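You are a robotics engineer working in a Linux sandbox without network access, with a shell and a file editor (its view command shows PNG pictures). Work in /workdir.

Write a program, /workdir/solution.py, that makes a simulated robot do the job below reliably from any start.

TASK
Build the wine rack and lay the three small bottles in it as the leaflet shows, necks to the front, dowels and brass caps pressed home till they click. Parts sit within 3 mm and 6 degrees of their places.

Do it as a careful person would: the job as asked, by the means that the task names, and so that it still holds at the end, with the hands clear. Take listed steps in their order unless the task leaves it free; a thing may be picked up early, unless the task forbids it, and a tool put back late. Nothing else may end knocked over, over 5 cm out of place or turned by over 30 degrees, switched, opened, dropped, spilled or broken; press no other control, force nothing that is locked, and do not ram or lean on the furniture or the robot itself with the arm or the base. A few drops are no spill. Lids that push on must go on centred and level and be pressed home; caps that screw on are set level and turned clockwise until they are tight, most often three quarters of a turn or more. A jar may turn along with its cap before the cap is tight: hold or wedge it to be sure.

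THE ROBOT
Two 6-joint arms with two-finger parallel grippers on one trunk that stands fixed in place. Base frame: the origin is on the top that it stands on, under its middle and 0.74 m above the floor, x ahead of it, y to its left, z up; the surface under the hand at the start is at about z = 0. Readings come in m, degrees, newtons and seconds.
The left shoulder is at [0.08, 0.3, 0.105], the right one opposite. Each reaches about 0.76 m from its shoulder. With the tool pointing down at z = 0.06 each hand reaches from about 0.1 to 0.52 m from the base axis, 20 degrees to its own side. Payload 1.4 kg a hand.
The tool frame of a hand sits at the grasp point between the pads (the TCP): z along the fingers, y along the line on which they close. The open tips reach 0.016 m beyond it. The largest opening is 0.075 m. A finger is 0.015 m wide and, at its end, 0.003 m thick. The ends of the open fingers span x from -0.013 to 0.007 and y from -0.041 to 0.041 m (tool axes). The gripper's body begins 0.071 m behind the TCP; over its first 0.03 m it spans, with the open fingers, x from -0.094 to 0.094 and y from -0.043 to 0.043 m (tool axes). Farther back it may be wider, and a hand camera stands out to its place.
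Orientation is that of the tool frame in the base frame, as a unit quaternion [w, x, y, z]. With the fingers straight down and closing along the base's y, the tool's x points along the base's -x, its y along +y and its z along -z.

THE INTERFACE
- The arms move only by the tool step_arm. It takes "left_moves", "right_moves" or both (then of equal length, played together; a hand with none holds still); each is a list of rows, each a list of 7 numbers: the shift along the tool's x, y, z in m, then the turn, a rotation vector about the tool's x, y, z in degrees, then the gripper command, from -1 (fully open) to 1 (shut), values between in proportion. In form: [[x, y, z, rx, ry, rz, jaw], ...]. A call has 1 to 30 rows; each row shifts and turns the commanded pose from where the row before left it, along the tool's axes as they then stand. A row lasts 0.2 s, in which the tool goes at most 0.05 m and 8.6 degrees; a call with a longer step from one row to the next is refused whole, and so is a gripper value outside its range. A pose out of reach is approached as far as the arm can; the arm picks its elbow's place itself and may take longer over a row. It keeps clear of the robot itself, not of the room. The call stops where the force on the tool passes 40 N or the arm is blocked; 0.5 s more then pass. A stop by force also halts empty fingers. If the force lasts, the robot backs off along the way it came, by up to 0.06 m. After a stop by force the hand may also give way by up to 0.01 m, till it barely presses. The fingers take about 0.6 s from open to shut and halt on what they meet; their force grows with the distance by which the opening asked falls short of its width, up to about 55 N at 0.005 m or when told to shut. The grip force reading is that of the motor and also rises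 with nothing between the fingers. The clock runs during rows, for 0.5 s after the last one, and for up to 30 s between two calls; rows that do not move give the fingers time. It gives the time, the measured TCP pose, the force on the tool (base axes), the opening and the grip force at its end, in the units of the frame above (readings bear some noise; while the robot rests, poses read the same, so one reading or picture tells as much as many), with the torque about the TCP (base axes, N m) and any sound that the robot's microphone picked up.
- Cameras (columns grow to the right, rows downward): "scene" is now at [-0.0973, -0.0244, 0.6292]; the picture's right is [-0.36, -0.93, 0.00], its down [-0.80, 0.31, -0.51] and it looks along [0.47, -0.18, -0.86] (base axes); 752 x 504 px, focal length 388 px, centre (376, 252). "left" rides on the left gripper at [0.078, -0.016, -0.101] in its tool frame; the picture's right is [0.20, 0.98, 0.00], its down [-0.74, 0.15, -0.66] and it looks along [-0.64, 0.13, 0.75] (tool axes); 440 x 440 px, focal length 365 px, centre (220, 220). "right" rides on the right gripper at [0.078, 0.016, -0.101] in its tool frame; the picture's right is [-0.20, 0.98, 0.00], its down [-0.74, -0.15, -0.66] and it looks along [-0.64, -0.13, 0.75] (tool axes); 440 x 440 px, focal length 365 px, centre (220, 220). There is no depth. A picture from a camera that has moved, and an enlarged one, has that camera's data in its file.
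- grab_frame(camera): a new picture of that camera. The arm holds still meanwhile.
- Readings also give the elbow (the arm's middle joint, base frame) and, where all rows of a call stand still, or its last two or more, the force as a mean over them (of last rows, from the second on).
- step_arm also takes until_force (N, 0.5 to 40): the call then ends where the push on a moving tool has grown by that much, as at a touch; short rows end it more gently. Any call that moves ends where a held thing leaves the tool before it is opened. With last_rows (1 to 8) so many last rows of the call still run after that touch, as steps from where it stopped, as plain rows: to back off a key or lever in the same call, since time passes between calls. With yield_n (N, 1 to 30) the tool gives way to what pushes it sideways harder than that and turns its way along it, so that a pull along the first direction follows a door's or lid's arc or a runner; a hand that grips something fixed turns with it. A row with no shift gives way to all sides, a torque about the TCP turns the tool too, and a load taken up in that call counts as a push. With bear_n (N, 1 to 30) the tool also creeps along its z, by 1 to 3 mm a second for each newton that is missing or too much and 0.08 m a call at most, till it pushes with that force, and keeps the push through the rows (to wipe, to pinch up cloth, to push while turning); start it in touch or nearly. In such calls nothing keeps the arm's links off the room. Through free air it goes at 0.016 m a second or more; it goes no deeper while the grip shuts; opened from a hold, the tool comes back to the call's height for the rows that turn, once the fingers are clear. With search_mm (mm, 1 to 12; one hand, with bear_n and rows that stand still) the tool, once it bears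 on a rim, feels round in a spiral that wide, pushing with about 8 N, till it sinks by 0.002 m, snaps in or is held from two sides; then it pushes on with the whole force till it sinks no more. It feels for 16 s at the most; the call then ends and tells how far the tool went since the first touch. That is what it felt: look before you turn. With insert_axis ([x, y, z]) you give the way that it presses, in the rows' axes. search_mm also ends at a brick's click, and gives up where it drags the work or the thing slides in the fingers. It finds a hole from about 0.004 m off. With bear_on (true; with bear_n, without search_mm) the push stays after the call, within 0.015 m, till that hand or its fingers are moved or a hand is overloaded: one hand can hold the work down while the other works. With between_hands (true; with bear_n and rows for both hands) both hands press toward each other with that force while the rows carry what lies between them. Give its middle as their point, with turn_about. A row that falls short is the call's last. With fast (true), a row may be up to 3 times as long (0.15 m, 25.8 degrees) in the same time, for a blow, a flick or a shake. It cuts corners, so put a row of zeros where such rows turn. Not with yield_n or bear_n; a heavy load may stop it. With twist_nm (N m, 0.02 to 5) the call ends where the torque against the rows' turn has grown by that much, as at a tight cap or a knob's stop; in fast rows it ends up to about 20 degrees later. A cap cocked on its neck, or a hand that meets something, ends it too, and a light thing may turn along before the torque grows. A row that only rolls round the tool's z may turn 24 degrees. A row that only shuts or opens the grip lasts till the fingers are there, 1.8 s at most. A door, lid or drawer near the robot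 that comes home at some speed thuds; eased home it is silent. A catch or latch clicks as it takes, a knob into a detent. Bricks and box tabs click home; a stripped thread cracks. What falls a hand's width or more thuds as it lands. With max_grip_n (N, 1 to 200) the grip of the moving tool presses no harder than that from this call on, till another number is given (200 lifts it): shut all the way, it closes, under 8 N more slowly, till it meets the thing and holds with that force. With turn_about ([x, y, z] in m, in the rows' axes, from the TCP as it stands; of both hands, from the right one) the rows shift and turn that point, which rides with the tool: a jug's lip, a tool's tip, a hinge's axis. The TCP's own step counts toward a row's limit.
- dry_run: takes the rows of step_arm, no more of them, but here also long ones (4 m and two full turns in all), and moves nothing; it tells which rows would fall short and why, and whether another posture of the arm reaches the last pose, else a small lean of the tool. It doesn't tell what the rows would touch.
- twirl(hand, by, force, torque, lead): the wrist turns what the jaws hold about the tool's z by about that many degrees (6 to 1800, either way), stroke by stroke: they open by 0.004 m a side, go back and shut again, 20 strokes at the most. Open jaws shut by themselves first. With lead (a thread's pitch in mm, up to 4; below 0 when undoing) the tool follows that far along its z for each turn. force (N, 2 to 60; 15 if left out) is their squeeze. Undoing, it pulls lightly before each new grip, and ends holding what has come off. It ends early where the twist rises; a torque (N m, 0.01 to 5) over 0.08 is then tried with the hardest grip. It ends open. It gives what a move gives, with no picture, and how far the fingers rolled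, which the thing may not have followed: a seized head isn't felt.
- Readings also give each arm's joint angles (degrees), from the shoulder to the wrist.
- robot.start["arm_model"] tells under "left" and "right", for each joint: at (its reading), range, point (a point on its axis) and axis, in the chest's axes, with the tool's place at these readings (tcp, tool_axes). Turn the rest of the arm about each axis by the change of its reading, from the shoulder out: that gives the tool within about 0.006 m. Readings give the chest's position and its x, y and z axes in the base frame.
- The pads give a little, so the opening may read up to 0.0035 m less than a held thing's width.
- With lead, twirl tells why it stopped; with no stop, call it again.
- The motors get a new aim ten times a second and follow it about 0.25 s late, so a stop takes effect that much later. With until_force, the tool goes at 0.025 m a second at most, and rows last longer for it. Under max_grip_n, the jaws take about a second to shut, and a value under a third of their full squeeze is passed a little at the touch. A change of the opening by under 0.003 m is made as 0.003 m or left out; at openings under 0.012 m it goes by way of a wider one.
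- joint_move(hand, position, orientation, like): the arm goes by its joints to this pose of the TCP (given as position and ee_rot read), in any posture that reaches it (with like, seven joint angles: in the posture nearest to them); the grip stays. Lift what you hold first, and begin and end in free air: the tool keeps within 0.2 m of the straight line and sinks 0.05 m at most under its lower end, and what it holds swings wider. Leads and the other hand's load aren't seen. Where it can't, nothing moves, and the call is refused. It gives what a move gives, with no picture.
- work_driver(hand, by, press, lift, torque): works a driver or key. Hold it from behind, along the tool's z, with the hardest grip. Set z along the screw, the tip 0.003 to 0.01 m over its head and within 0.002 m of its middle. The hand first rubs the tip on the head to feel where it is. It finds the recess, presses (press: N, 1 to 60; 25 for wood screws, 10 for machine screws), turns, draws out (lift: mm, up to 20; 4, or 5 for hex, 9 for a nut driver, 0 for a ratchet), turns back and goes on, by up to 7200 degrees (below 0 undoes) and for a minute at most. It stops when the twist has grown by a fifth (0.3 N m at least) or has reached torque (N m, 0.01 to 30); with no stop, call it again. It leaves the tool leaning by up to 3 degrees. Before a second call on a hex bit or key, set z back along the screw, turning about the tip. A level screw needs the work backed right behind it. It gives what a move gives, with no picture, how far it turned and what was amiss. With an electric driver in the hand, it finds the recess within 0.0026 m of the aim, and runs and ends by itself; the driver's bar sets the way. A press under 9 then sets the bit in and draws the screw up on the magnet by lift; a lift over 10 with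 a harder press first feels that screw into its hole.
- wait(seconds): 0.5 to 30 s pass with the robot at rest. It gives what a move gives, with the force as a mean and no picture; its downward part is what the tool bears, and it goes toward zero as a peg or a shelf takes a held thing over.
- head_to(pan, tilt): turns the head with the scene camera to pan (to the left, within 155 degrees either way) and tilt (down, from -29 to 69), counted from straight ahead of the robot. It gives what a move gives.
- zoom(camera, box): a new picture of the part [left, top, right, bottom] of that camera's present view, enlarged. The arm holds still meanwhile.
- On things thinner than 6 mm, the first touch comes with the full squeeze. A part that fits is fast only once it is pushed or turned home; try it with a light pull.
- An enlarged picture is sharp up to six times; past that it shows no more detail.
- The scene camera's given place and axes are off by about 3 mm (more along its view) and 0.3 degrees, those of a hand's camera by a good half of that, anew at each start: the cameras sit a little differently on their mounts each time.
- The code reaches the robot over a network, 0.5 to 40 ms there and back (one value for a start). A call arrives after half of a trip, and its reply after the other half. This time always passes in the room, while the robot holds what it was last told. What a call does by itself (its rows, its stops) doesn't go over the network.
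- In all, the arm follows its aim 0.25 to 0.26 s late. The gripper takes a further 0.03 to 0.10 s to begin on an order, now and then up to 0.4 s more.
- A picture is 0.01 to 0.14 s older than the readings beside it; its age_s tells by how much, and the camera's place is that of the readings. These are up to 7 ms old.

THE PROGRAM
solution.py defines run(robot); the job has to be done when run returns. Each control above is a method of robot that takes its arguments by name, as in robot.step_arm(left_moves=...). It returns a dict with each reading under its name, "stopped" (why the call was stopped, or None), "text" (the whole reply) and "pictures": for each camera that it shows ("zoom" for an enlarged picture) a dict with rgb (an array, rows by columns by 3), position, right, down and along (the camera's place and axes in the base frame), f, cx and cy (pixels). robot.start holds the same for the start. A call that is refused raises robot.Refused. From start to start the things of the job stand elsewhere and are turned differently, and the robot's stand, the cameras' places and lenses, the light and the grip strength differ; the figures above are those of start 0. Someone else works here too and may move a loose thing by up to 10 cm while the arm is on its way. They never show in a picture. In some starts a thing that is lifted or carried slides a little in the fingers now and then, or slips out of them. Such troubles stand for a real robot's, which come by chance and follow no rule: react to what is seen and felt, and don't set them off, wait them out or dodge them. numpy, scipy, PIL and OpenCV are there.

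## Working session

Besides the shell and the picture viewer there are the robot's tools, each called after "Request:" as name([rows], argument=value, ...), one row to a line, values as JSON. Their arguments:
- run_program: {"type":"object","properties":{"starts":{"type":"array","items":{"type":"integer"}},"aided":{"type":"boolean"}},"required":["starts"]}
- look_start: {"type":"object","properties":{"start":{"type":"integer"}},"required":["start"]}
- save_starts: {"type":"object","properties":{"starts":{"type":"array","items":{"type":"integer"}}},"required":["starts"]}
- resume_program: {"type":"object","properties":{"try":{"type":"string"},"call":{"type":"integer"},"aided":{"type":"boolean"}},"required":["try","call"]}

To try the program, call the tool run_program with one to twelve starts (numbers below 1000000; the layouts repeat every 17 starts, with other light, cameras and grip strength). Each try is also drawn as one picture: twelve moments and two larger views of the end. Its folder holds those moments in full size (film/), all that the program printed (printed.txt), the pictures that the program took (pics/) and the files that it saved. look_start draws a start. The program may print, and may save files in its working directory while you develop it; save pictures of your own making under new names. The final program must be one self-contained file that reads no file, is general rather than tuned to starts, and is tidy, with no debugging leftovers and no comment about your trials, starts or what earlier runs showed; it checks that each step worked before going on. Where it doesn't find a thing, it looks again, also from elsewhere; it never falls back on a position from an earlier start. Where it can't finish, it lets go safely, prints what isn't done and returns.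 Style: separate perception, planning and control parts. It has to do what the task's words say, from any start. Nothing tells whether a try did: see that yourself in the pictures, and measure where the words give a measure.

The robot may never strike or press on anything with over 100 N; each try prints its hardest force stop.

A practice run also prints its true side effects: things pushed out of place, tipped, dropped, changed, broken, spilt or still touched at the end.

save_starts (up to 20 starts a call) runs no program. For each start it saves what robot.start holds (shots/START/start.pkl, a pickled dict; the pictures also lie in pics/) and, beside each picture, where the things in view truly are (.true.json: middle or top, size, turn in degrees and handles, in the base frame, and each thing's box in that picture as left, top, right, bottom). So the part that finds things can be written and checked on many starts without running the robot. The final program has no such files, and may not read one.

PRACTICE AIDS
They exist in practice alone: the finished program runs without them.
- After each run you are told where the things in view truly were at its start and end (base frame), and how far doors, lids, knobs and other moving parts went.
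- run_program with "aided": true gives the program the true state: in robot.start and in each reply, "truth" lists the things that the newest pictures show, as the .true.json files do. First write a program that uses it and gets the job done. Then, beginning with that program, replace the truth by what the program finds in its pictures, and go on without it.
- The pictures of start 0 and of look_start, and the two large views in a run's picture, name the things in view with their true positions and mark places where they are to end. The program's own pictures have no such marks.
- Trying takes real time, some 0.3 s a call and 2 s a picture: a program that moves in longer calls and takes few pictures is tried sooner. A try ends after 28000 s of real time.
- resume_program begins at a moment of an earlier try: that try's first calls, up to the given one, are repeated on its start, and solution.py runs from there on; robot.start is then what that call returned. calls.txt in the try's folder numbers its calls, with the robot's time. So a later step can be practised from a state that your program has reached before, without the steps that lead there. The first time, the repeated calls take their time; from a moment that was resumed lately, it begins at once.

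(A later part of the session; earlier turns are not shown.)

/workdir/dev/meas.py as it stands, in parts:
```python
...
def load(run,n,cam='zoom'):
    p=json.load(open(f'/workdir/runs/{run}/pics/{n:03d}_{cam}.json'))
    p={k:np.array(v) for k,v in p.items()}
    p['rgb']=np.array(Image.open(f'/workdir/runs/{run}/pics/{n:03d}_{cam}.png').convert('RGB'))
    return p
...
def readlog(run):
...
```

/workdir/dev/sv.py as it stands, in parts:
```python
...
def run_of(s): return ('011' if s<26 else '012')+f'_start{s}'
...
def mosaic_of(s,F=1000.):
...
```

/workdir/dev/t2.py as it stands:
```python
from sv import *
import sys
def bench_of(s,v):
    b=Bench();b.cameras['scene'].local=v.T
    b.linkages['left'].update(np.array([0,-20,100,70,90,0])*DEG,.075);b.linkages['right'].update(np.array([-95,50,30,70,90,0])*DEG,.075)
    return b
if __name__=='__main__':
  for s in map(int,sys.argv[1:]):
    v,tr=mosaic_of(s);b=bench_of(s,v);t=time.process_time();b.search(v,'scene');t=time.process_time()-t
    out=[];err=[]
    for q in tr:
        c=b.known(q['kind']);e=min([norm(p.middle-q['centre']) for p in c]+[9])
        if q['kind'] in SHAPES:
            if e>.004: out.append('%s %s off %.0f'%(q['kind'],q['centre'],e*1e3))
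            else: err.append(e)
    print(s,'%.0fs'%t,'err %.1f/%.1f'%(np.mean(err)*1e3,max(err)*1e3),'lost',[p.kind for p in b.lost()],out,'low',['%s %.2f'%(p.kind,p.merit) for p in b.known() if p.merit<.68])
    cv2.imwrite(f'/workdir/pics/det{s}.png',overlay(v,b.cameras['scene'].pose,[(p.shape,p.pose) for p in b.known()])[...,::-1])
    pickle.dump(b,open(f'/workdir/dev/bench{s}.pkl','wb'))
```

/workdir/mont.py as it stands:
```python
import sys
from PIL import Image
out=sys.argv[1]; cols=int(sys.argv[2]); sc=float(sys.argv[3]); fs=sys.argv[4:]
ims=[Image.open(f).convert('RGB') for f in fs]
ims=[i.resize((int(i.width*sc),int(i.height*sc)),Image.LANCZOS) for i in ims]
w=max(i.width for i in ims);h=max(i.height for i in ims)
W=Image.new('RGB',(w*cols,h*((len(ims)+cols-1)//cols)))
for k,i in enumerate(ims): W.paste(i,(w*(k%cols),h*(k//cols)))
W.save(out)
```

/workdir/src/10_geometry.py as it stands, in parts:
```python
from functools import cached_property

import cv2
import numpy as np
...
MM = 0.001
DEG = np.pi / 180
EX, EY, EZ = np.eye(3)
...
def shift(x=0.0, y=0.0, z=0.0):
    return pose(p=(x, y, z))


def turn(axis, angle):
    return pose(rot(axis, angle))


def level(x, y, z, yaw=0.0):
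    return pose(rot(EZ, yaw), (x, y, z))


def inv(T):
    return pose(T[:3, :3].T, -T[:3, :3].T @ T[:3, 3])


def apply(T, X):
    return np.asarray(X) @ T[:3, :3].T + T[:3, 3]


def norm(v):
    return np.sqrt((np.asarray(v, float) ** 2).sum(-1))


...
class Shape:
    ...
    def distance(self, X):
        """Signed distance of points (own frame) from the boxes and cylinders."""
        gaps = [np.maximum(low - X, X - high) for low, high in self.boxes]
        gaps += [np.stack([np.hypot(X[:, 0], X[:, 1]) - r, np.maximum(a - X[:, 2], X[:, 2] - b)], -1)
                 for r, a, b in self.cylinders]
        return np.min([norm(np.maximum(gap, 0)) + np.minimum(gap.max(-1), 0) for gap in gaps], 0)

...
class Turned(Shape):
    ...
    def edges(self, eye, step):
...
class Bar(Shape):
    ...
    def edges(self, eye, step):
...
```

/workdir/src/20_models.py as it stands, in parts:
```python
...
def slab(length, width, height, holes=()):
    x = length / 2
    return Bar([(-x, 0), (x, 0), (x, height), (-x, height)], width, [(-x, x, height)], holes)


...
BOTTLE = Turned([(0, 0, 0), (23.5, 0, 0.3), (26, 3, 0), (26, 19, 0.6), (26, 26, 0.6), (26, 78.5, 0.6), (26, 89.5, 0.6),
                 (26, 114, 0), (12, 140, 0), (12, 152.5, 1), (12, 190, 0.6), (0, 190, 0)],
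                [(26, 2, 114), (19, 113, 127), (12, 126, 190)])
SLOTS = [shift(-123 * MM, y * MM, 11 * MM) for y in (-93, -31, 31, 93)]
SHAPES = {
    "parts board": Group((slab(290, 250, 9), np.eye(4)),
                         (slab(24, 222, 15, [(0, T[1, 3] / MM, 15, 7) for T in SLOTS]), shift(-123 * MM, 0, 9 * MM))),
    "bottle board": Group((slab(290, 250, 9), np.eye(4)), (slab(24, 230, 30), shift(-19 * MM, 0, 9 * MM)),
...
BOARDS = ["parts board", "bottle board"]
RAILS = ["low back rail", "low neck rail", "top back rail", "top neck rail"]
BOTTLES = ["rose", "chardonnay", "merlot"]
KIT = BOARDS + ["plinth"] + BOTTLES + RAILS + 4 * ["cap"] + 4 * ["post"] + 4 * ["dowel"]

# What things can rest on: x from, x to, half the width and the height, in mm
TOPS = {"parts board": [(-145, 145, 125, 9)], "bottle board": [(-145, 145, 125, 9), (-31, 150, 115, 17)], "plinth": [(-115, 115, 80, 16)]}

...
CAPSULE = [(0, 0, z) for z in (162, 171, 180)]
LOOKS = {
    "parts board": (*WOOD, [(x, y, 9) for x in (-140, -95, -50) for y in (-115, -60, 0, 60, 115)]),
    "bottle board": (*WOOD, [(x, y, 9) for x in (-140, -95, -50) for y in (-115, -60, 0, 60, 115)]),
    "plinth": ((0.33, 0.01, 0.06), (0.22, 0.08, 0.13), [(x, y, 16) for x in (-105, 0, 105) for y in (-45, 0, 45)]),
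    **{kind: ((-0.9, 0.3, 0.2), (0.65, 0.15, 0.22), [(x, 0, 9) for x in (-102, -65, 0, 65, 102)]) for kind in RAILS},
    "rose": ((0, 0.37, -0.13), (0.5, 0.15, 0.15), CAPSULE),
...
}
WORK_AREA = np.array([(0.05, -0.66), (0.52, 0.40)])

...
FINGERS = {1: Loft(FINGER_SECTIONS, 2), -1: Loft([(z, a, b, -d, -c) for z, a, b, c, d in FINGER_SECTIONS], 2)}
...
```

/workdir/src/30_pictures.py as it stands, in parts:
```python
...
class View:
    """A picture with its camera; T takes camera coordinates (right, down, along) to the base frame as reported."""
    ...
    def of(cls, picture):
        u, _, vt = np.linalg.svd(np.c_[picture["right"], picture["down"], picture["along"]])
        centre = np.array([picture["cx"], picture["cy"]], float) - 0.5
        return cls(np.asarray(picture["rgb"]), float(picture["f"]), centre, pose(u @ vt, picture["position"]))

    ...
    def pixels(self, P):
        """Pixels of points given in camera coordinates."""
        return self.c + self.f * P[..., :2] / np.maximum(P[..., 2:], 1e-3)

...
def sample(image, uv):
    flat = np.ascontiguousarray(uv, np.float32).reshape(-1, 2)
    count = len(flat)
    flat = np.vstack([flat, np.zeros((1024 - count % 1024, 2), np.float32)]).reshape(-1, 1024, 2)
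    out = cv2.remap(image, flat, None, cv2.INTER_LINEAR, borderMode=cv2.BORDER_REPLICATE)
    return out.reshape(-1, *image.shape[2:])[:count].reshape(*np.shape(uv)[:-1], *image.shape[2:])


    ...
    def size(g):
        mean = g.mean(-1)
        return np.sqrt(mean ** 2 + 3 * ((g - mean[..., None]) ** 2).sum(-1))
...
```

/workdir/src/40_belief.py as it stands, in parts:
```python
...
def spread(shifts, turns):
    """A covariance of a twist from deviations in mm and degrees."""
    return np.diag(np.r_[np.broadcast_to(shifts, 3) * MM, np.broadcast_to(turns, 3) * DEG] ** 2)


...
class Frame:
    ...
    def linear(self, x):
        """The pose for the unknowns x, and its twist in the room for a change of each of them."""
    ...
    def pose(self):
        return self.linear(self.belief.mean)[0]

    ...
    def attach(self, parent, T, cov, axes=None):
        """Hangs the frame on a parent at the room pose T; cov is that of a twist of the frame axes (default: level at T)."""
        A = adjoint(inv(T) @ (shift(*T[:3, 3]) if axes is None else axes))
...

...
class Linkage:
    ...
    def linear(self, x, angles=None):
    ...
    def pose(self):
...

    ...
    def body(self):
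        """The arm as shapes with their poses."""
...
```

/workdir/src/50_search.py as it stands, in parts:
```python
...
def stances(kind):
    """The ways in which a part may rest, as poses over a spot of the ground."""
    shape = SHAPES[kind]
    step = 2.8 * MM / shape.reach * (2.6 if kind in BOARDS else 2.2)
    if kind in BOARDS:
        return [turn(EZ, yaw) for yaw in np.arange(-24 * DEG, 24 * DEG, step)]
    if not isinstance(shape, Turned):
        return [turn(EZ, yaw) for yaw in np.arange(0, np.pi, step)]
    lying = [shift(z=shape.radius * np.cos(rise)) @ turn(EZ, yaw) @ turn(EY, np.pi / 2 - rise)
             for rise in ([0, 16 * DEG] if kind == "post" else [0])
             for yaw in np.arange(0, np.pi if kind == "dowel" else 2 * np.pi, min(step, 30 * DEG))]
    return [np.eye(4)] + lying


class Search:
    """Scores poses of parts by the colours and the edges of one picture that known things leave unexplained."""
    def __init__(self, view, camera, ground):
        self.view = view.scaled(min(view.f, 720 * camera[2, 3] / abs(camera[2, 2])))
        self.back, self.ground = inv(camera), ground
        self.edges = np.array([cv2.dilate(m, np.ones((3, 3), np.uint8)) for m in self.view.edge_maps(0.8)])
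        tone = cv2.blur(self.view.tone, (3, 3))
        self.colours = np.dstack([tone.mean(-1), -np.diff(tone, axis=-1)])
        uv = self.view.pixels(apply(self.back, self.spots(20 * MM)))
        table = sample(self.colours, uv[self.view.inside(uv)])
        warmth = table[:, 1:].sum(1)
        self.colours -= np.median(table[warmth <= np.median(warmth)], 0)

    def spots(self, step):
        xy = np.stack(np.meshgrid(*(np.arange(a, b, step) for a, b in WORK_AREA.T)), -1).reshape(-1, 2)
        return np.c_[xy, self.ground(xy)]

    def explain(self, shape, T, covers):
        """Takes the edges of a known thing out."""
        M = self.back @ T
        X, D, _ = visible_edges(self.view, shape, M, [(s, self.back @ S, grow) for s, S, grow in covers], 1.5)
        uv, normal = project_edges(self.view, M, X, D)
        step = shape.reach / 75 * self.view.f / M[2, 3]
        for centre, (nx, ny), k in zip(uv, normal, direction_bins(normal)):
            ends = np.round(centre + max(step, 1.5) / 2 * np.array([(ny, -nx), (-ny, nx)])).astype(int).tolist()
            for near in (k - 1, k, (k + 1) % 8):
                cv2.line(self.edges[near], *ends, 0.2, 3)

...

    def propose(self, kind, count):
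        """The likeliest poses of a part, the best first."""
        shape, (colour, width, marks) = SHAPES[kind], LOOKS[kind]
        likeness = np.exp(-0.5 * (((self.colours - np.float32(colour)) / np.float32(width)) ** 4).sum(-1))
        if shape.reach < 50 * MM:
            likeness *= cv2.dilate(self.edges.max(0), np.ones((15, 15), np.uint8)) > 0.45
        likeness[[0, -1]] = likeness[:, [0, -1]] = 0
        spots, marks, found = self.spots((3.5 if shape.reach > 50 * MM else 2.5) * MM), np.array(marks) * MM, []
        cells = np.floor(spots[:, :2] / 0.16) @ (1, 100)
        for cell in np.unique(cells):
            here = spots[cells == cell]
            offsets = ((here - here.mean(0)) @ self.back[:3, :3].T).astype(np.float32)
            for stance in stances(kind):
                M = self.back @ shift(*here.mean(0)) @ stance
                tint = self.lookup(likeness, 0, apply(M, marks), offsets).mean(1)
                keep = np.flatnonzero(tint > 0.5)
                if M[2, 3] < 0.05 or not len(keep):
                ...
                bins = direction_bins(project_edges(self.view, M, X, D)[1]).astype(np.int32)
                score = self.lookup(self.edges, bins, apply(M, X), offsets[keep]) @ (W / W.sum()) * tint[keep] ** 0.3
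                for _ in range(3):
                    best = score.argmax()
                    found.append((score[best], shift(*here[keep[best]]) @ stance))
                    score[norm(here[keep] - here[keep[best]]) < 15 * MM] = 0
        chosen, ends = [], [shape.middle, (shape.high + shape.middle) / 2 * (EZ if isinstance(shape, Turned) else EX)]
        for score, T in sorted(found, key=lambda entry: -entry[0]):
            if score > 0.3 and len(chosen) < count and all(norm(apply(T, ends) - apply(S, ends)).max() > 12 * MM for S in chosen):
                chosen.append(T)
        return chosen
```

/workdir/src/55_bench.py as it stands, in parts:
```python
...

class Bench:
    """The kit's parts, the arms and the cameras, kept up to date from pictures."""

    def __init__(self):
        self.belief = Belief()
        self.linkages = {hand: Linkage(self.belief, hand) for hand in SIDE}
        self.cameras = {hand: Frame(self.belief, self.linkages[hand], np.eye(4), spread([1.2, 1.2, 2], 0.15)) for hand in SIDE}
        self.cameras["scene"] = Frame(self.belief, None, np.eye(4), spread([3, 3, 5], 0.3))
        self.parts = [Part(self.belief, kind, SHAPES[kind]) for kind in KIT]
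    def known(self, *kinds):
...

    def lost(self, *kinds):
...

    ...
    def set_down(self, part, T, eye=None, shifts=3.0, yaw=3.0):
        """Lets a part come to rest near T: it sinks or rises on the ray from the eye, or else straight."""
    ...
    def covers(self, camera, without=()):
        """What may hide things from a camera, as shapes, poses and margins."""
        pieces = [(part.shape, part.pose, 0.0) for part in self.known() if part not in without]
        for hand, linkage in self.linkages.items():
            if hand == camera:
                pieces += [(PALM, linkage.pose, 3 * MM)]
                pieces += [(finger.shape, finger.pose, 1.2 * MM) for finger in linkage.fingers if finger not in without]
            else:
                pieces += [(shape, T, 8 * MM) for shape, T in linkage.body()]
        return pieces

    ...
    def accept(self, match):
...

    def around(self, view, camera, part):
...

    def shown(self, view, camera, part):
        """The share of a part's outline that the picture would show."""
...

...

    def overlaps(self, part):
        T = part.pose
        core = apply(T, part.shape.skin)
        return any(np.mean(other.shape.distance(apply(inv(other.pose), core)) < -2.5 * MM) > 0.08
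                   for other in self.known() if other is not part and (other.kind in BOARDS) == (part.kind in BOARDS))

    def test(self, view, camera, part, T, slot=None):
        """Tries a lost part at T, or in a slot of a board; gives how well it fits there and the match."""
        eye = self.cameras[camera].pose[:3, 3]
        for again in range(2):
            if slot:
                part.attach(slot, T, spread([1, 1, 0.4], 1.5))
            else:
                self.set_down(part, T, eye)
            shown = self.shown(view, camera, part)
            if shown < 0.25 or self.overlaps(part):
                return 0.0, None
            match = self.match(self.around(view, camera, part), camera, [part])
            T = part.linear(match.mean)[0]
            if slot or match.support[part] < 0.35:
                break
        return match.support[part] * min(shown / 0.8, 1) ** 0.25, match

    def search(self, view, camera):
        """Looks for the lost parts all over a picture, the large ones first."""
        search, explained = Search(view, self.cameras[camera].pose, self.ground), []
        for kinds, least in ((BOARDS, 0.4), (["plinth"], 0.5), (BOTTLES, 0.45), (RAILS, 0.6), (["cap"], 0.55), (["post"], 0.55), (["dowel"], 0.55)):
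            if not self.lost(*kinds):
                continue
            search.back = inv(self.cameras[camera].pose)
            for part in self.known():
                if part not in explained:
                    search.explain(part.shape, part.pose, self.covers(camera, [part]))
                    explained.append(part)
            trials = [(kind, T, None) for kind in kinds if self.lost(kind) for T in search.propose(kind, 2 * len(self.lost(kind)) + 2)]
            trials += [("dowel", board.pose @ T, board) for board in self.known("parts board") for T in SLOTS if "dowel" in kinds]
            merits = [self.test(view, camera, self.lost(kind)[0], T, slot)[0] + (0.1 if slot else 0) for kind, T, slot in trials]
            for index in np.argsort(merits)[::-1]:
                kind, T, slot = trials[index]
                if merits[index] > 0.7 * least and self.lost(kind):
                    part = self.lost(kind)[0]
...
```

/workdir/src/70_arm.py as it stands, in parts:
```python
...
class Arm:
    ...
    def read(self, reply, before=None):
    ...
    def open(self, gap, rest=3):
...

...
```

```bash
cd /workdir/dev && python - <<'E'
s=open('t2.py').read()
s=s.replace("    for q in tr:\n        c=b.known(q['kind']);e=min([norm(p.middle-q['centre']) for p in c]+[9])","    off=np.median([min([p.middle-q['centre'] for p in b.known(q['kind'])],key=norm) for q in tr if b.known(q['kind'])],0)\n    for q in tr:\n        c=b.known(q['kind']);e=min([norm(p.middle-off-q['centre']) for p in c]+[9])")
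s=s.replace("e>.004","e>.003").replace("if p.merit<.68","if p.merit<.72 and 'board' not in p.kind")
open('t2.py','w').write(s)
E
(python t2.py 21 22 27 28 29 > /tmp/a.txt 2>&1 &  python t2.py 30 31 32 33 > /tmp/b.txt 2>&1; wait); cat /tmp/a.txt /tmp/b.txt; cd ..; python - <<'E'
import cv2,numpy as np
a=cv2.imread('pics/det22.png');b=cv2.imread('pics/det21.png')
cv2.imwrite('pics/r.png',np.hstack([a[130:830,250:1000],b[30:730,1050:1750]]))
E
```

```text
21 14s err 1.2/2.2 lost [] ['merlot [0.375, -0.471, 0.043] off 6', 'rose [0.376, -0.551, 0.043] off 6', 'chardonnay [0.373, -0.391, 0.043] off 10', 'cap [0.223, -0.505, 0.02] off 4', 'cap [0.205, -0.386, 0.02] off 4', 'cap [0.222, -0.443, 0.02] off 4'] low ['chardonnay 0.62', 'dowel 0.71', 'dowel 0.70']
22 14s err 1.1/2.9 lost [] ['rose [0.319, -0.455, 0.043] off 3', 'dowel [0.13, 0.234, 0.006] off 51'] low ['dowel 0.57']
27 16s err 0.9/2.2 lost [] ['dowel [0.192, 0.021, 0.015] off 7'] low ['dowel 0.70', 'dowel 0.69', 'dowel 0.61']
28 17s err 0.7/1.4 lost [] [] low ['dowel 0.70']
29 17s err 0.9/2.8 lost ['cap', 'cap', 'cap'] ['rose [0.31, -0.501, 0.043] off 4', 'chardonnay [0.305, -0.341, 0.043] off 3', 'cap [0.137, -0.446, 0.02] off 115', 'cap [0.14, -0.377, 0.02] off 46'] low []
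30 14s err 0.7/1.8 lost [] [] low ['dowel 0.70']
31 14s err 1.2/3.0 lost [] [] low ['dowel 0.69']
32 16s err 1.0/2.1 lost [] [] low ['dowel 0.71']
33 16s err 1.1/2.6 lost [] ['cap [0.223, -0.394, 0.02] off 3'] low []
```

View /workdir/pics/r.png

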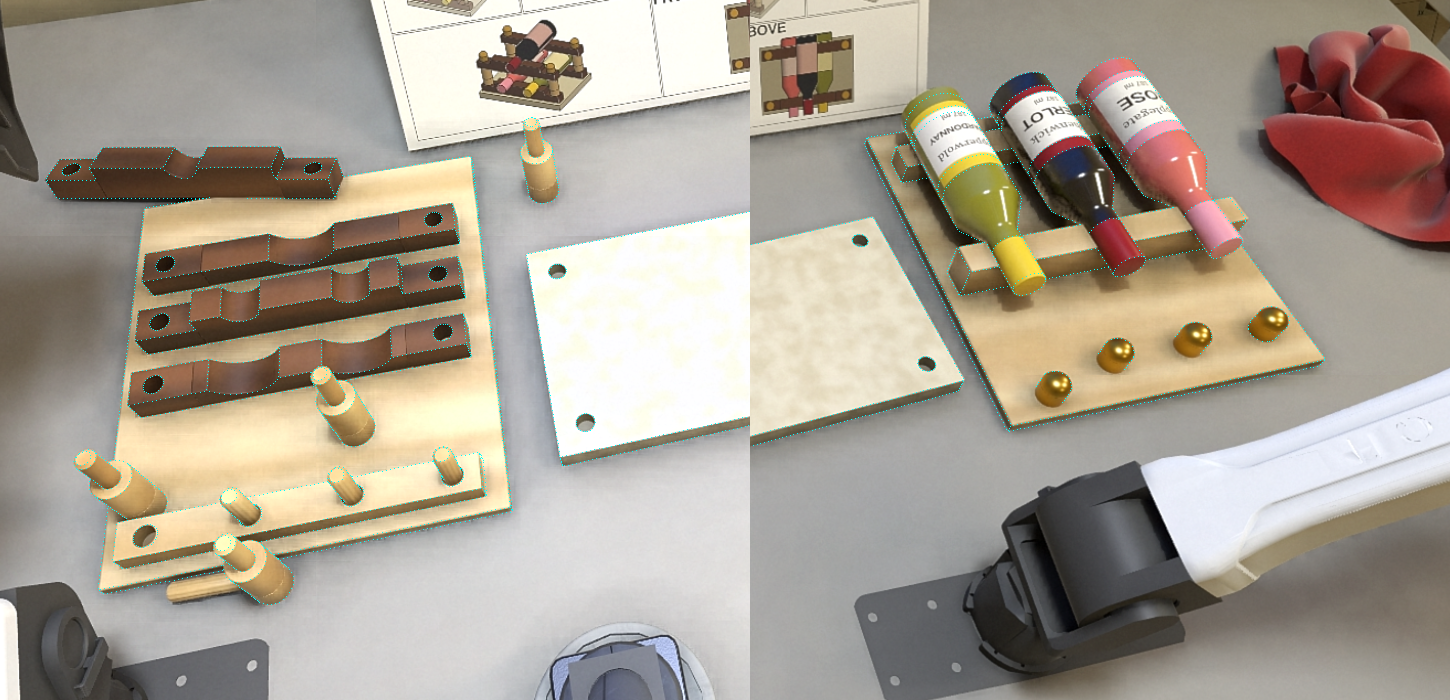

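```bash
cd /workdir/dev && cat > t3.py <<'E'
from t2 import *
for s in map(int,sys.argv[1:]):
    v,tr=mosaic_of(s);b=pickle.load(open(f'bench{s}.pkl','rb'))
    ds=b.known('dowel');print(s,[(np.round(d.middle*1e3),round(d.pose[2,2],2),round(d.merit,2)) for d in ds],[q['centre'] for q in tr if q['kind']=='dowel' and q['tilt']>5])
    d=ds[-1];d.state='lost'
    S=Search(v,b.cameras['scene'].pose,b.ground)
    for p in b.known(): S.explain(p.shape,p.pose,b.covers('scene',[p]))
    cv2.imwrite('../pics/e%d.png'%s,(S.edges.max(0)*255).astype(np.uint8))
    for T in S.propose('dowel',8):
        m,match=b.test(v,'scene',d,T);print('  ',np.round(apply(T,d.shape.middle)*1e3),round(T[2,2]),'%.2f'%m,'shown %.2f'%b.shown(v,'scene',d),np.round(d.middle*1e3))
E
python t3.py 22 27 33; cd ..; python - <<'E'
import cv2,numpy as np
a=cv2.imread('pics/det27.png');b=cv2.imread('pics/e22.png');c=cv2.imread('pics/det33.png')
cv2.imwrite('pics/r.png',np.hstack([cv2.resize(a[400:700,600:900],None,fx=2,fy=2),cv2.resize(b[200:500,150:450],None,fx=2,fy=2),cv2.resize(c[400:700,600:900],None,fx=2,fy=2)]))
E
```

```text
22 [(array([164., 203.,  35.]), np.float64(1.0), np.float64(0.73)), (array([164., 141.,  35.]), np.float64(1.0), np.float64(0.72)), (array([164.,  79.,  35.]), np.float64(1.0), np.float64(0.72)), (array([ 485., -240.,    6.]), np.float64(-0.02), np.float64(0.57))] [[0.13, 0.234, 0.006]]
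   [524. -55.   6.] 0 0.41 shown 1.00 [520. -55.   6.]
   [ 483. -244.    6.] 0 0.57 shown 1.00 [ 485. -240.    6.]
   [518. -40.   6.] 0 0.53 shown 1.00 [520. -39.   6.]
   [524.  25.   6.] 0 0.45 shown 1.00 [521.  26.   6.]
   [ 508. -260.   24.] 1 0.40 shown 1.00 [ 507. -258.   24.]
   [507.   5.   6.] 0 0.57 shown 1.00 [510.   6.   6.]
   [ 508. -240.   24.] 1 0.43 shown 1.00 [ 505. -241.   24.]
   [ 480. -215.    6.] 0 0.47 shown 1.00 [ 481. -215.    6.]
27 [(array([207.,  96.,  35.]), np.float64(1.0), np.float64(0.76)), (array([207., 158.,  35.]), np.float64(1.0), np.float64(0.7)), (array([207., 220.,  35.]), np.float64(1.0), np.float64(0.69)), (array([182.,  23.,  10.]), np.float64(0.02), np.float64(0.61))] [[0.192, 0.021, 0.015]]
   [ 525. -277.    6.] 0 0.45 shown 1.00 [ 527. -278.    6.]
   [ 417. -320.   23.] 0 0.00 shown 0.31 [ 417. -320.   23.]
   [ 364. -405.   23.] 0 0.00 shown 0.46 [ 364. -405.   23.]
   [184.  21.   6.] 0 0.61 shown 1.00 [182.  23.  11.]
   [ 377. -323.   23.] 0 0.00 shown 0.48 [ 377. -323.   23.]
   [190.  28.  15.] 0 0.27 shown 0.89 [190.  28.  15.]
   [  61. -636.    6.] 0 0.00 shown 0.00 [  61. -636.    6.]
   [  53. -481.    6.] 0 0.00 shown 0.00 [  53. -482.    6.]
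33 [(array([209.,  98.,  35.]), np.float64(1.0), np.float64(0.77)), (array([208., 222.,  35.]), np.float64(1.0), np.float64(0.72)), (array([209., 160.,  35.]), np.float64(1.0), np.float64(0.72)), (array([222.,  10.,  15.]), np.float64(0.01), np.float64(0.82))] [[0.224, 0.007, 0.015]]
   [ 439. -323.   23.] 0 0.00 shown 0.27 [ 439. -323.   23.]
   [ 404. -323.   23.] 0 0.00 shown 0.40 [ 404. -323.   23.]
   [ 387. -323.   23.] 0 0.00 shown 0.50 [ 387. -323.   23.]
   [525.  -7.   6.] 0 0.54 shown 1.00 [528.  -8.   6.]
   [ 530. -212.    6.] 0 0.46 shown 1.00 [ 528. -212.    6.]
   [224.  12.  15.] 0 0.82 shown 1.00 [222.  10.  15.]
   [221.  15.  15.] 0 0.54 shown 0.58 [223.  16.  15.]
   [  55. -476.    6.] 0 0.00 shown 0.00 [  55. -477.    6.]
```

View /workdir/pics/r.png

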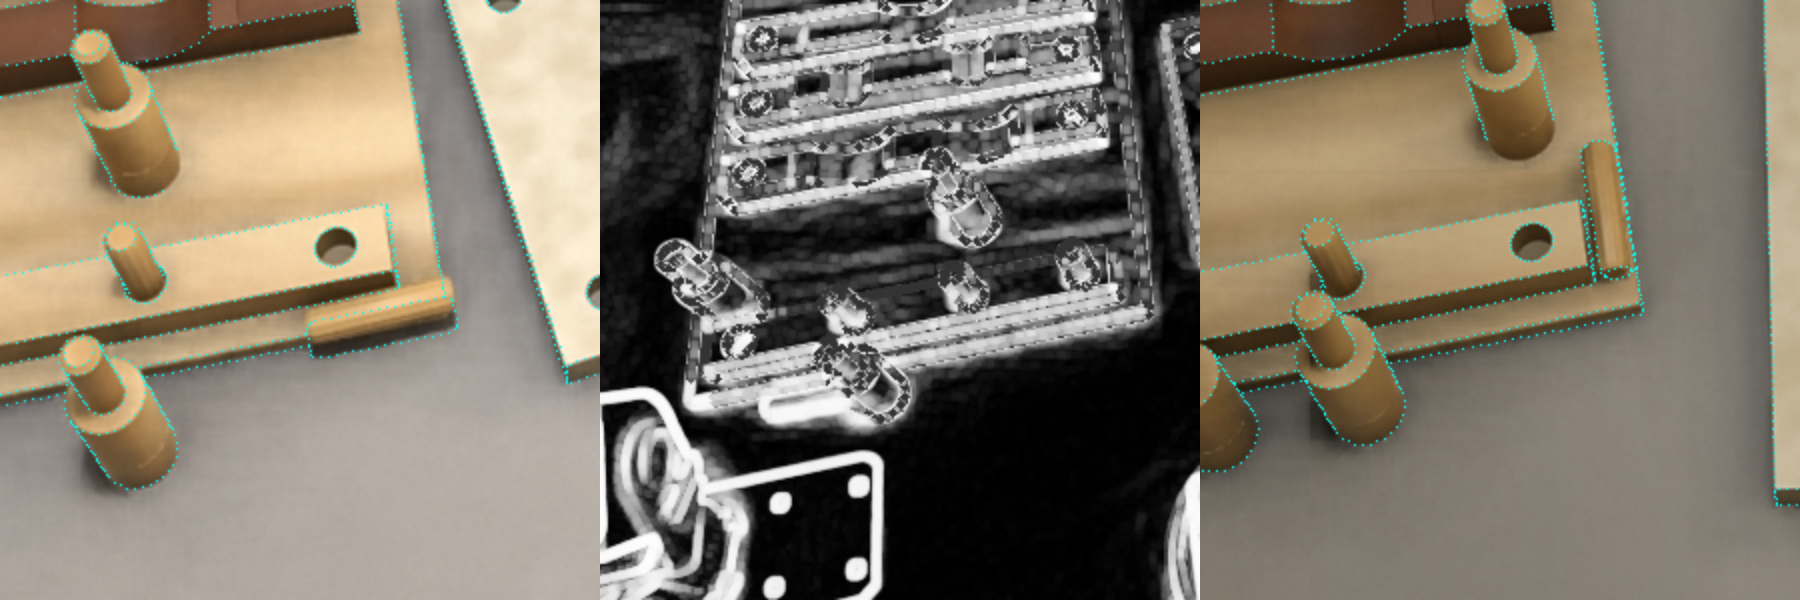

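```bash
cd /workdir/dev && cat > t4.py <<'E'
from t2 import *
from scipy.optimize import least_squares
for s in (17,18,21,22,26,29,30,31):
    L=readlog(run_of(s));v=[View.of(pic(r['pictures']['scene'])) for n,name,kw,r in L if name=='grab_frame'][0]
    b=pickle.load(open(f'bench{s}.pkl','rb'));C=b.cameras['scene'].pose
    g=cv2.GaussianBlur(v.rgb,(0,0),.7).min(2).astype(float);u=v.pixels(apply(inv(C),(.56,-.15,.12))).astype(int)
    th=np.percentile(g[u[1]-30:u[1]+30,u[0]-30:u[0]+30],70)*.86
    m=(g>th).astype(np.uint8);m=cv2.morphologyEx(m,cv2.MORPH_CLOSE,np.ones((4,4),np.uint8))
    cs=[c for c in cv2.findContours(m,cv2.RETR_EXTERNAL,cv2.CHAIN_APPROX_NONE)[0] if cv2.pointPolygonTest(c,(int(u[0]),int(u[1])),False)>=0]
    q=cv2.approxPolyDP(cv2.convexHull(cs[0]),6,True)[:,0]
    if len(q)!=4: print(s,len(q));continue
    q=q[np.argsort(q[:,1])];q=np.r_[q[:2][np.argsort(q[:2,0])],q[2:][np.argsort(q[2:,0])]]
    def f(p):
        x,y,yaw,t,w,h=p;T=level(x,y,0.002,yaw)@turn(EY,t)
        return (v.pixels(apply(inv(C)@T,[(0,w/2,h),(0,-w/2,h),(0,w/2,0),(0,-w/2,0)]))-q).ravel()
    r=least_squares(f,[.5,-.15,0,.3,.38,.3]);print(s,r.x*[1e3,1e3,1/DEG,1/DEG,1e3,1e3],np.abs(r.fun).max(),[np.round(p.pose[:2,3]*1e3) for p in b.known(*BOARDS)])
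E
python t4.py; cd ..; python mont.py pics/m1.png 2 0.9 runs/012_start30/film/$(ls runs/012_start30/film | head -1) runs/012_start30/film/$(ls runs/012_start30/film | tail -1); ls runs/012_start30/film
```

```text
17 5
18 [ 519.24   -156.545     1.4687   29.1589  424.1691  293.4983] 1.934903445794248 [array([335., 126.]), array([ 335., -424.])]
21 5
22 [ 467.8053 -118.2189    1.4931   28.9898  421.6562  294.4029] 0.1335739156368163 [array([288., 171.]), array([ 281., -379.])]
26 [ 516.7016 -209.4524   -0.0222   29.0902  423.3156  293.92  ] 1.1837463030055346 [array([334.,  76.]), array([ 327., -479.])]
29 [ 459.5991 -154.9911   -0.8779   29.5043  419.3979  295.9564] 0.5776092969052229 [array([287., 123.]), array([ 267., -425.])]
30 [ 512.5658 -194.2869    1.5424   29.4369  420.6913  294.1054] 0.56840830244073 [array([332., 130.]), array([ 333., -421.])]
31 5
00_0s.png
01_0s.png
02_11s.png
03_11s.png
04_11s.png
05_11s.png
06_13s.png
07_13s.png
08_13s.png
09_13s.png
10_13s.png
11_13s.png
```

View /workdir/pics/m1.png

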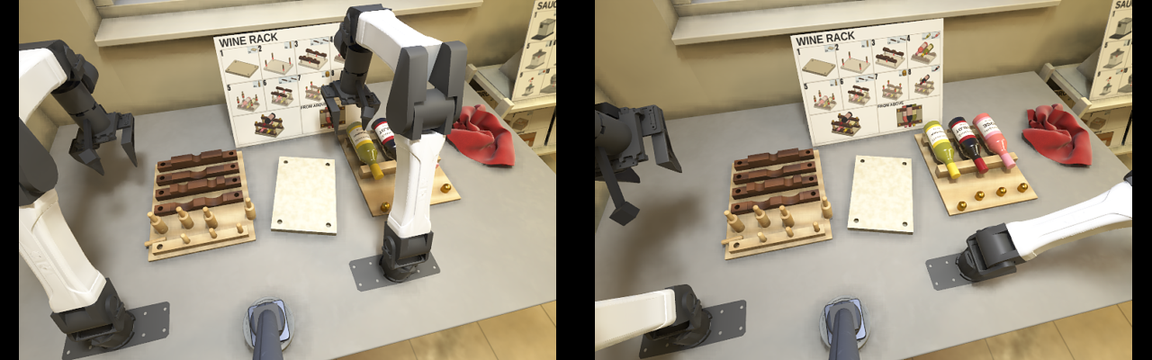

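```bash
cd /workdir && python - <<'E'
m=open('src/20_models.py').read()
m=m.replace('''SLOTS = [shift(-123 * MM, y * MM, 11 * MM) for y in (-93, -31, 31, 93)]
SHAPES = {
''','''SHAPES = {
    "leaflet": slab(2, 420, 297),
''').replace("[(0, T[1, 3] / MM, 15, 7) for T in SLOTS]","[(0, y, 15, 7) for y in (-93, -31, 31, 93)]")
m=m.replace('''KIT = BOARDS + ["plinth"]''','''FIXTURES = ["leaflet"] + BOARDS
KIT = FIXTURES + ["plinth"]''')
m=m.replace('''
# What things can rest on''','''
# The boards' seats for parts
SLOTS = {"dowel": ("parts board", [shift(-123 * MM, y * MM, 11 * MM) for y in (-93, -31, 31, 93)]),
         **{kind: ("bottle board", [shift(135 * MM, y * MM, 43 * MM) @ turn(EY, -np.pi / 2) for y in (-80, 0, 80)]) for kind in BOTTLES}}

# What things can rest on''')
m=m.replace('''LOOKS = {
''','''LOOKS = {
    "leaflet": ((0.3, 0.01, 0.06), (0.3, 0.08, 0.13), [(0, y, z) for y in (-185, -40, 40, 185) for z in (20, 50)]),
''').replace("(0.52, 0.40)","(0.56, 0.40)")
open('src/20_models.py','w').write(m)
s=open('src/50_search.py').read()
s=s.replace('''    step = 2.8 * MM / shape.reach * (2.6 if kind in BOARDS else 2.2)
    if kind in BOARDS:
        return [turn(EZ, yaw) for yaw in np.arange(-24 * DEG, 24 * DEG, step)]
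''','''    step = 6 * MM / shape.reach
    if kind in FIXTURES:
        return [turn(EZ, yaw) @ turn(EY, 30 * DEG * (kind == "leaflet")) for yaw in np.arange(-20 * DEG, 20 * DEG, step)]
''')
s=s.replace('''        self.colours -= np.median(table[warmth <= np.median(warmth)], 0)
''','''        self.colours -= np.median(table[warmth <= np.median(warmth)], 0)
        self.edges[:, [0, -1]] = self.edges[:, :, [0, -1]] = 0.3
        self.open = np.pad(np.ones(self.view.size[::-1] - 2, np.float32), 1, constant_values=0.3)
''')
s=s.replace('''    def explain(self''','''    def block(self, shape, T):
        """Marks what a large thing covers as telling nothing by its colour."""
        P = apply(self.back @ T, list(product(*zip(shape.low, shape.high))) if shape is not BOTTLE else shape.skin)
        if P[:, 2].min() > 0.02:
            cv2.fillConvexPoly(self.open, cv2.convexHull(np.round(self.view.pixels(P)).astype(np.int32)), 0.3)

    def likeness(self, kind, colours):
        colour, width, _ = LOOKS[kind]
        return np.exp(-0.5 * (((colours - np.float32(colour)) / np.float32(width)) ** 4).sum(-1))

    def tint(self, kind, T):
        """How well the picture's colours suit a part at T."""
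        uv = self.view.pixels(apply(self.back @ T, np.array(LOOKS[kind][2]) * MM))
        return self.likeness(kind, sample(self.colours, uv)).mean()

    def explain(self''')
s=s.replace('''    def propose(self, kind, count):
        """The likeliest poses of a part, the best first."""
        shape, (colour, width, marks) = SHAPES[kind], LOOKS[kind]
        likeness = np.exp(-0.5 * (((self.colours - np.float32(colour)) / np.float32(width)) ** 4).sum(-1))
''','''    def propose(self, kind):
        """Yields the likeliest poses of a part, the best first."""
        shape, marks = SHAPES[kind], np.array(LOOKS[kind][2]) * MM
        likeness = np.minimum(self.likeness(kind, self.colours), self.open)
''')
s=s.replace('''        likeness[[0, -1]] = likeness[:, [0, -1]] = 0
        spots, marks, found = self.spots((3.5 if shape.reach > 50 * MM else 2.5) * MM), np.array(marks) * MM, []
''','''        spots, found = self.spots((3.5 if shape.reach > 50 * MM else 2.5) * MM), []
''')
s=s.replace('''            if score > 0.3 and len(chosen) < count and all(norm(apply(T, ends) - apply(S, ends)).max() > 12 * MM for S in chosen):
                chosen.append(T)
        return chosen
''','''            if score > 0.3 and all(norm(apply(T, ends) - others).max() > 12 * MM for others in chosen):
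                chosen.append(apply(T, ends))
                yield T
''')
open('src/50_search.py','w').write(s)
g=open('src/10_geometry.py').read()
g=g.replace('import cached_property\n','import cached_property\nfrom itertools import islice, product\n',1)
open('src/10_geometry.py','w').write(g)
b=open('src/55_bench.py').read()
a=b.index('    def overlaps(')
b=b[:a]+'''    def overlaps(self, part):
        skin = apply(part.pose, part.shape.skin)
        others = [other for other in self.known() if other is not part and (other.kind in BOARDS) == (part.kind in BOARDS)]
        return any(np.mean(other.shape.distance(apply(inv(other.pose), skin)) < -2.5 * MM) > 0.08 for other in others)

    def put(self, view, camera, part, T, board=None):
        """Supposes a lost part at T, free or in a board's seat; tells whether it could be seen there."""
        if board:
            part.attach(board, T, spread([1, 1, 0.4], 1))
        else:
            self.set_down(part, T, self.cameras[camera].pose[:3, 3])
        return self.shown(view, camera, part) > 0.25 and not self.overlaps(part)

    def test(self, view, camera, part, T, board=None):
        """How well a lost part fits the picture near T, and the match."""
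        for _ in range(2):
            if not self.put(view, camera, part, T, board):
                return 0.0, None
            match = self.match(self.around(view, camera, part), camera, [part])
            T = part.linear(match.mean)[0]
            if board or match.support[part] < 0.35:
                break
        return match.support[part], match

    def trials(self, search, view, camera, kind):
        """Poses that are worth testing for a lost part, each with the board whose seat it is."""
        part, (board_kind, seats) = self.lost(kind)[0], SLOTS.get(kind, ("", []))
        seats = [(board.pose @ T, board) for board in self.known(board_kind) for T in seats]
        free = ((T, None) for T in islice(search.propose(kind), 40) if self.put(view, camera, part, T))
        return [*(seat for seat in seats if search.tint(kind, seat[0]) > 0.5), *islice(free, 2 * len(self.lost(kind)) + 1)]

    def search(self, view, camera):
        """Looks for the lost parts all over a picture, the large ones first."""
        search, explained = Search(view, self.cameras[camera].pose, self.ground), []
        for hand, linkage in self.linkages.items():
            for shape, T in linkage.body()[:4 if hand == camera else None]:
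                search.block(shape, T) if shape not in FINGERS.values() else None
        for kinds, least in SEARCH_ORDER:
            if not self.lost(*kinds):
                continue
            search.back = inv(self.cameras[camera].pose)
            for part in self.known():
                if part not in explained:
                    explained.append(part)
                    search.explain(part.shape, part.pose, self.covers(camera, [part]))
                    if part.kind in ["leaflet", *BOTTLES]:
                        search.block(part.shape, part.pose)
            trials = [(kind, *trial) for kind in kinds if self.lost(kind) for trial in self.trials(search, view, camera, kind)]
            merits = [self.test(view, camera, self.lost(kind)[0], T, board)[0] + (0.1 if board else 0) for kind, T, board in trials]
            for index in np.argsort(merits)[::-1]:
                kind, T, board = trials[index]
                if merits[index] > 0.7 * least and self.lost(kind):
                    part = self.lost(kind)[0]
                    merit, match = self.test(view, camera, part, T, board)
                    if merit > least:
                        self.accept(match)
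                        part.state, part.merit = "loose", merit
'''
b=b.replace('''class Bench:''','''SEARCH_ORDER = [(BOARDS, 0.4), (["plinth"], 0.5), (["leaflet"], 0.45), (BOTTLES, 0.45), (RAILS, 0.6),
                (["cap"], 0.55), (["post"], 0.55), (["dowel"], 0.55)]


class Bench:''')
b=b.replace('''        for hand, linkage in self.linkages.items():
            for shape, T in linkage.body()[:4 if hand == camera else None]:
                search.block(shape, T) if shape not in FINGERS.values() else None
''','')
open('src/55_bench.py','w').write(b)
E
cd dev; (python t2.py 17 18 19 20 21 22 23 24 25 > /tmp/a.txt 2>&1 &  python t2.py 26 27 28 29 30 31 32 33 > /tmp/b.txt 2>&1; wait); cat /tmp/a.txt /tmp/b.txt
```

```text
17 15s err 0.8/1.9 lost [] [] low []
18 16s err 1.2/2.8 lost [] [] low ['dowel 0.67', 'dowel 0.58']
19 17s err 0.7/1.6 lost [] [] low []
20 17s err 1.0/2.3 lost [] ['cap [0.218, -0.392, 0.02] off 61'] low []
21 17s err 1.3/2.8 lost [] ['merlot [0.375, -0.471, 0.043] off 5', 'rose [0.376, -0.551, 0.043] off 4', 'chardonnay [0.373, -0.391, 0.043] off 4'] low ['dowel 0.72']
22 15s err 1.1/2.7 lost [] ['merlot [0.32, -0.375, 0.043] off 3', 'rose [0.319, -0.455, 0.043] off 4'] low []
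23 16s err 0.7/1.2 lost [] [] low []
24 18s err 1.4/2.8 lost [] ['cap [0.223, -0.394, 0.02] off 3'] low []
25 18s err 0.7/1.8 lost [] ['dowel [0.235, 0.04, 0.015] off 64'] low []
26 16s err 0.9/1.7 lost [] ['merlot [0.369, -0.476, 0.043] off 4', 'rose [0.369, -0.556, 0.043] off 4', 'chardonnay [0.37, -0.396, 0.043] off 4', 'cap [0.218, -0.507, 0.02] off 6', 'cap [0.221, -0.398, 0.02] off 3', 'cap [0.218, -0.445, 0.02] off 4'] low []
27 16s err 1.3/3.0 lost [] ['dowel [0.192, 0.021, 0.015] off 7'] low ['dowel 0.71', 'dowel 0.61']
28 18s err 0.7/1.3 lost [] [] low ['dowel 0.71']
29 16s err 1.0/2.8 lost ['cap', 'cap'] ['cap [0.137, -0.446, 0.02] off 115', 'cap [0.14, -0.377, 0.02] off 46'] low ['cap 0.57']
30 16s err 0.7/1.5 lost [] [] low ['cap 0.68']
31 15s err 1.1/2.4 lost [] [] low ['dowel 0.70']
32 16s err 0.6/1.3 lost [] [] low []
33 17s err 1.0/2.3 lost [] [] low []
```

```bash
cd /workdir/dev && python - <<'E'
from t2 import *
ims=[]
for s,k,c in((20,'cap',(.218,-.41,.02)),(25,'dowel',(.235,.06,.015)),(29,'cap',(.14,-.41,.02)),(18,'dowel',(.2,.05,.015))):
    b=pickle.load(open(f'bench{s}.pkl','rb'));v,tr=mosaic_of(s);print(s,[(np.round(p.middle*1e3).tolist(),round(float(p.pose[2,2]),1),round(float(p.merit),2)) for p in b.known(k)])
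    u=v.pixels(apply(inv(v.T),c)).astype(int);a=cv2.imread(f'../pics/det{s}.png');ims.append(cv2.resize(a[u[1]-110:u[1]+110,u[0]-220:u[0]+220],None,fx=2,fy=2))
cv2.imwrite('../pics/r.png',np.vstack([np.hstack(ims[:2]),np.hstack(ims[2:])]))
E
```

```text
20 [([222.0, -335.0, 19.0], 1.0, 0.94), ([215.0, -459.0, 19.0], 1.0, 0.93), ([194.0, -538.0, 19.0], 1.0, 0.92), ([194.0, -538.0, 19.0], 1.0, 0.94)]
25 [([206.0, 97.0, 35.0], 1.0, 0.8), ([209.0, 159.0, 35.0], 1.0, 0.76), ([211.0, 221.0, 35.0], 1.0, 0.75), ([378.0, 35.0, 15.0], 0.0, 0.73)]
29 [([154.0, -333.0, 19.0], 1.0, 0.91), ([153.0, -333.0, 19.0], -0.0, 0.57)]
18 [([212.0, 94.0, 35.0], 1.0, 0.84), ([212.0, 156.0, 35.0], 1.0, 0.77), ([213.0, 218.0, 35.0], 1.0, 0.67), ([192.0, 9.0, 15.0], -0.0, 0.58)]
```

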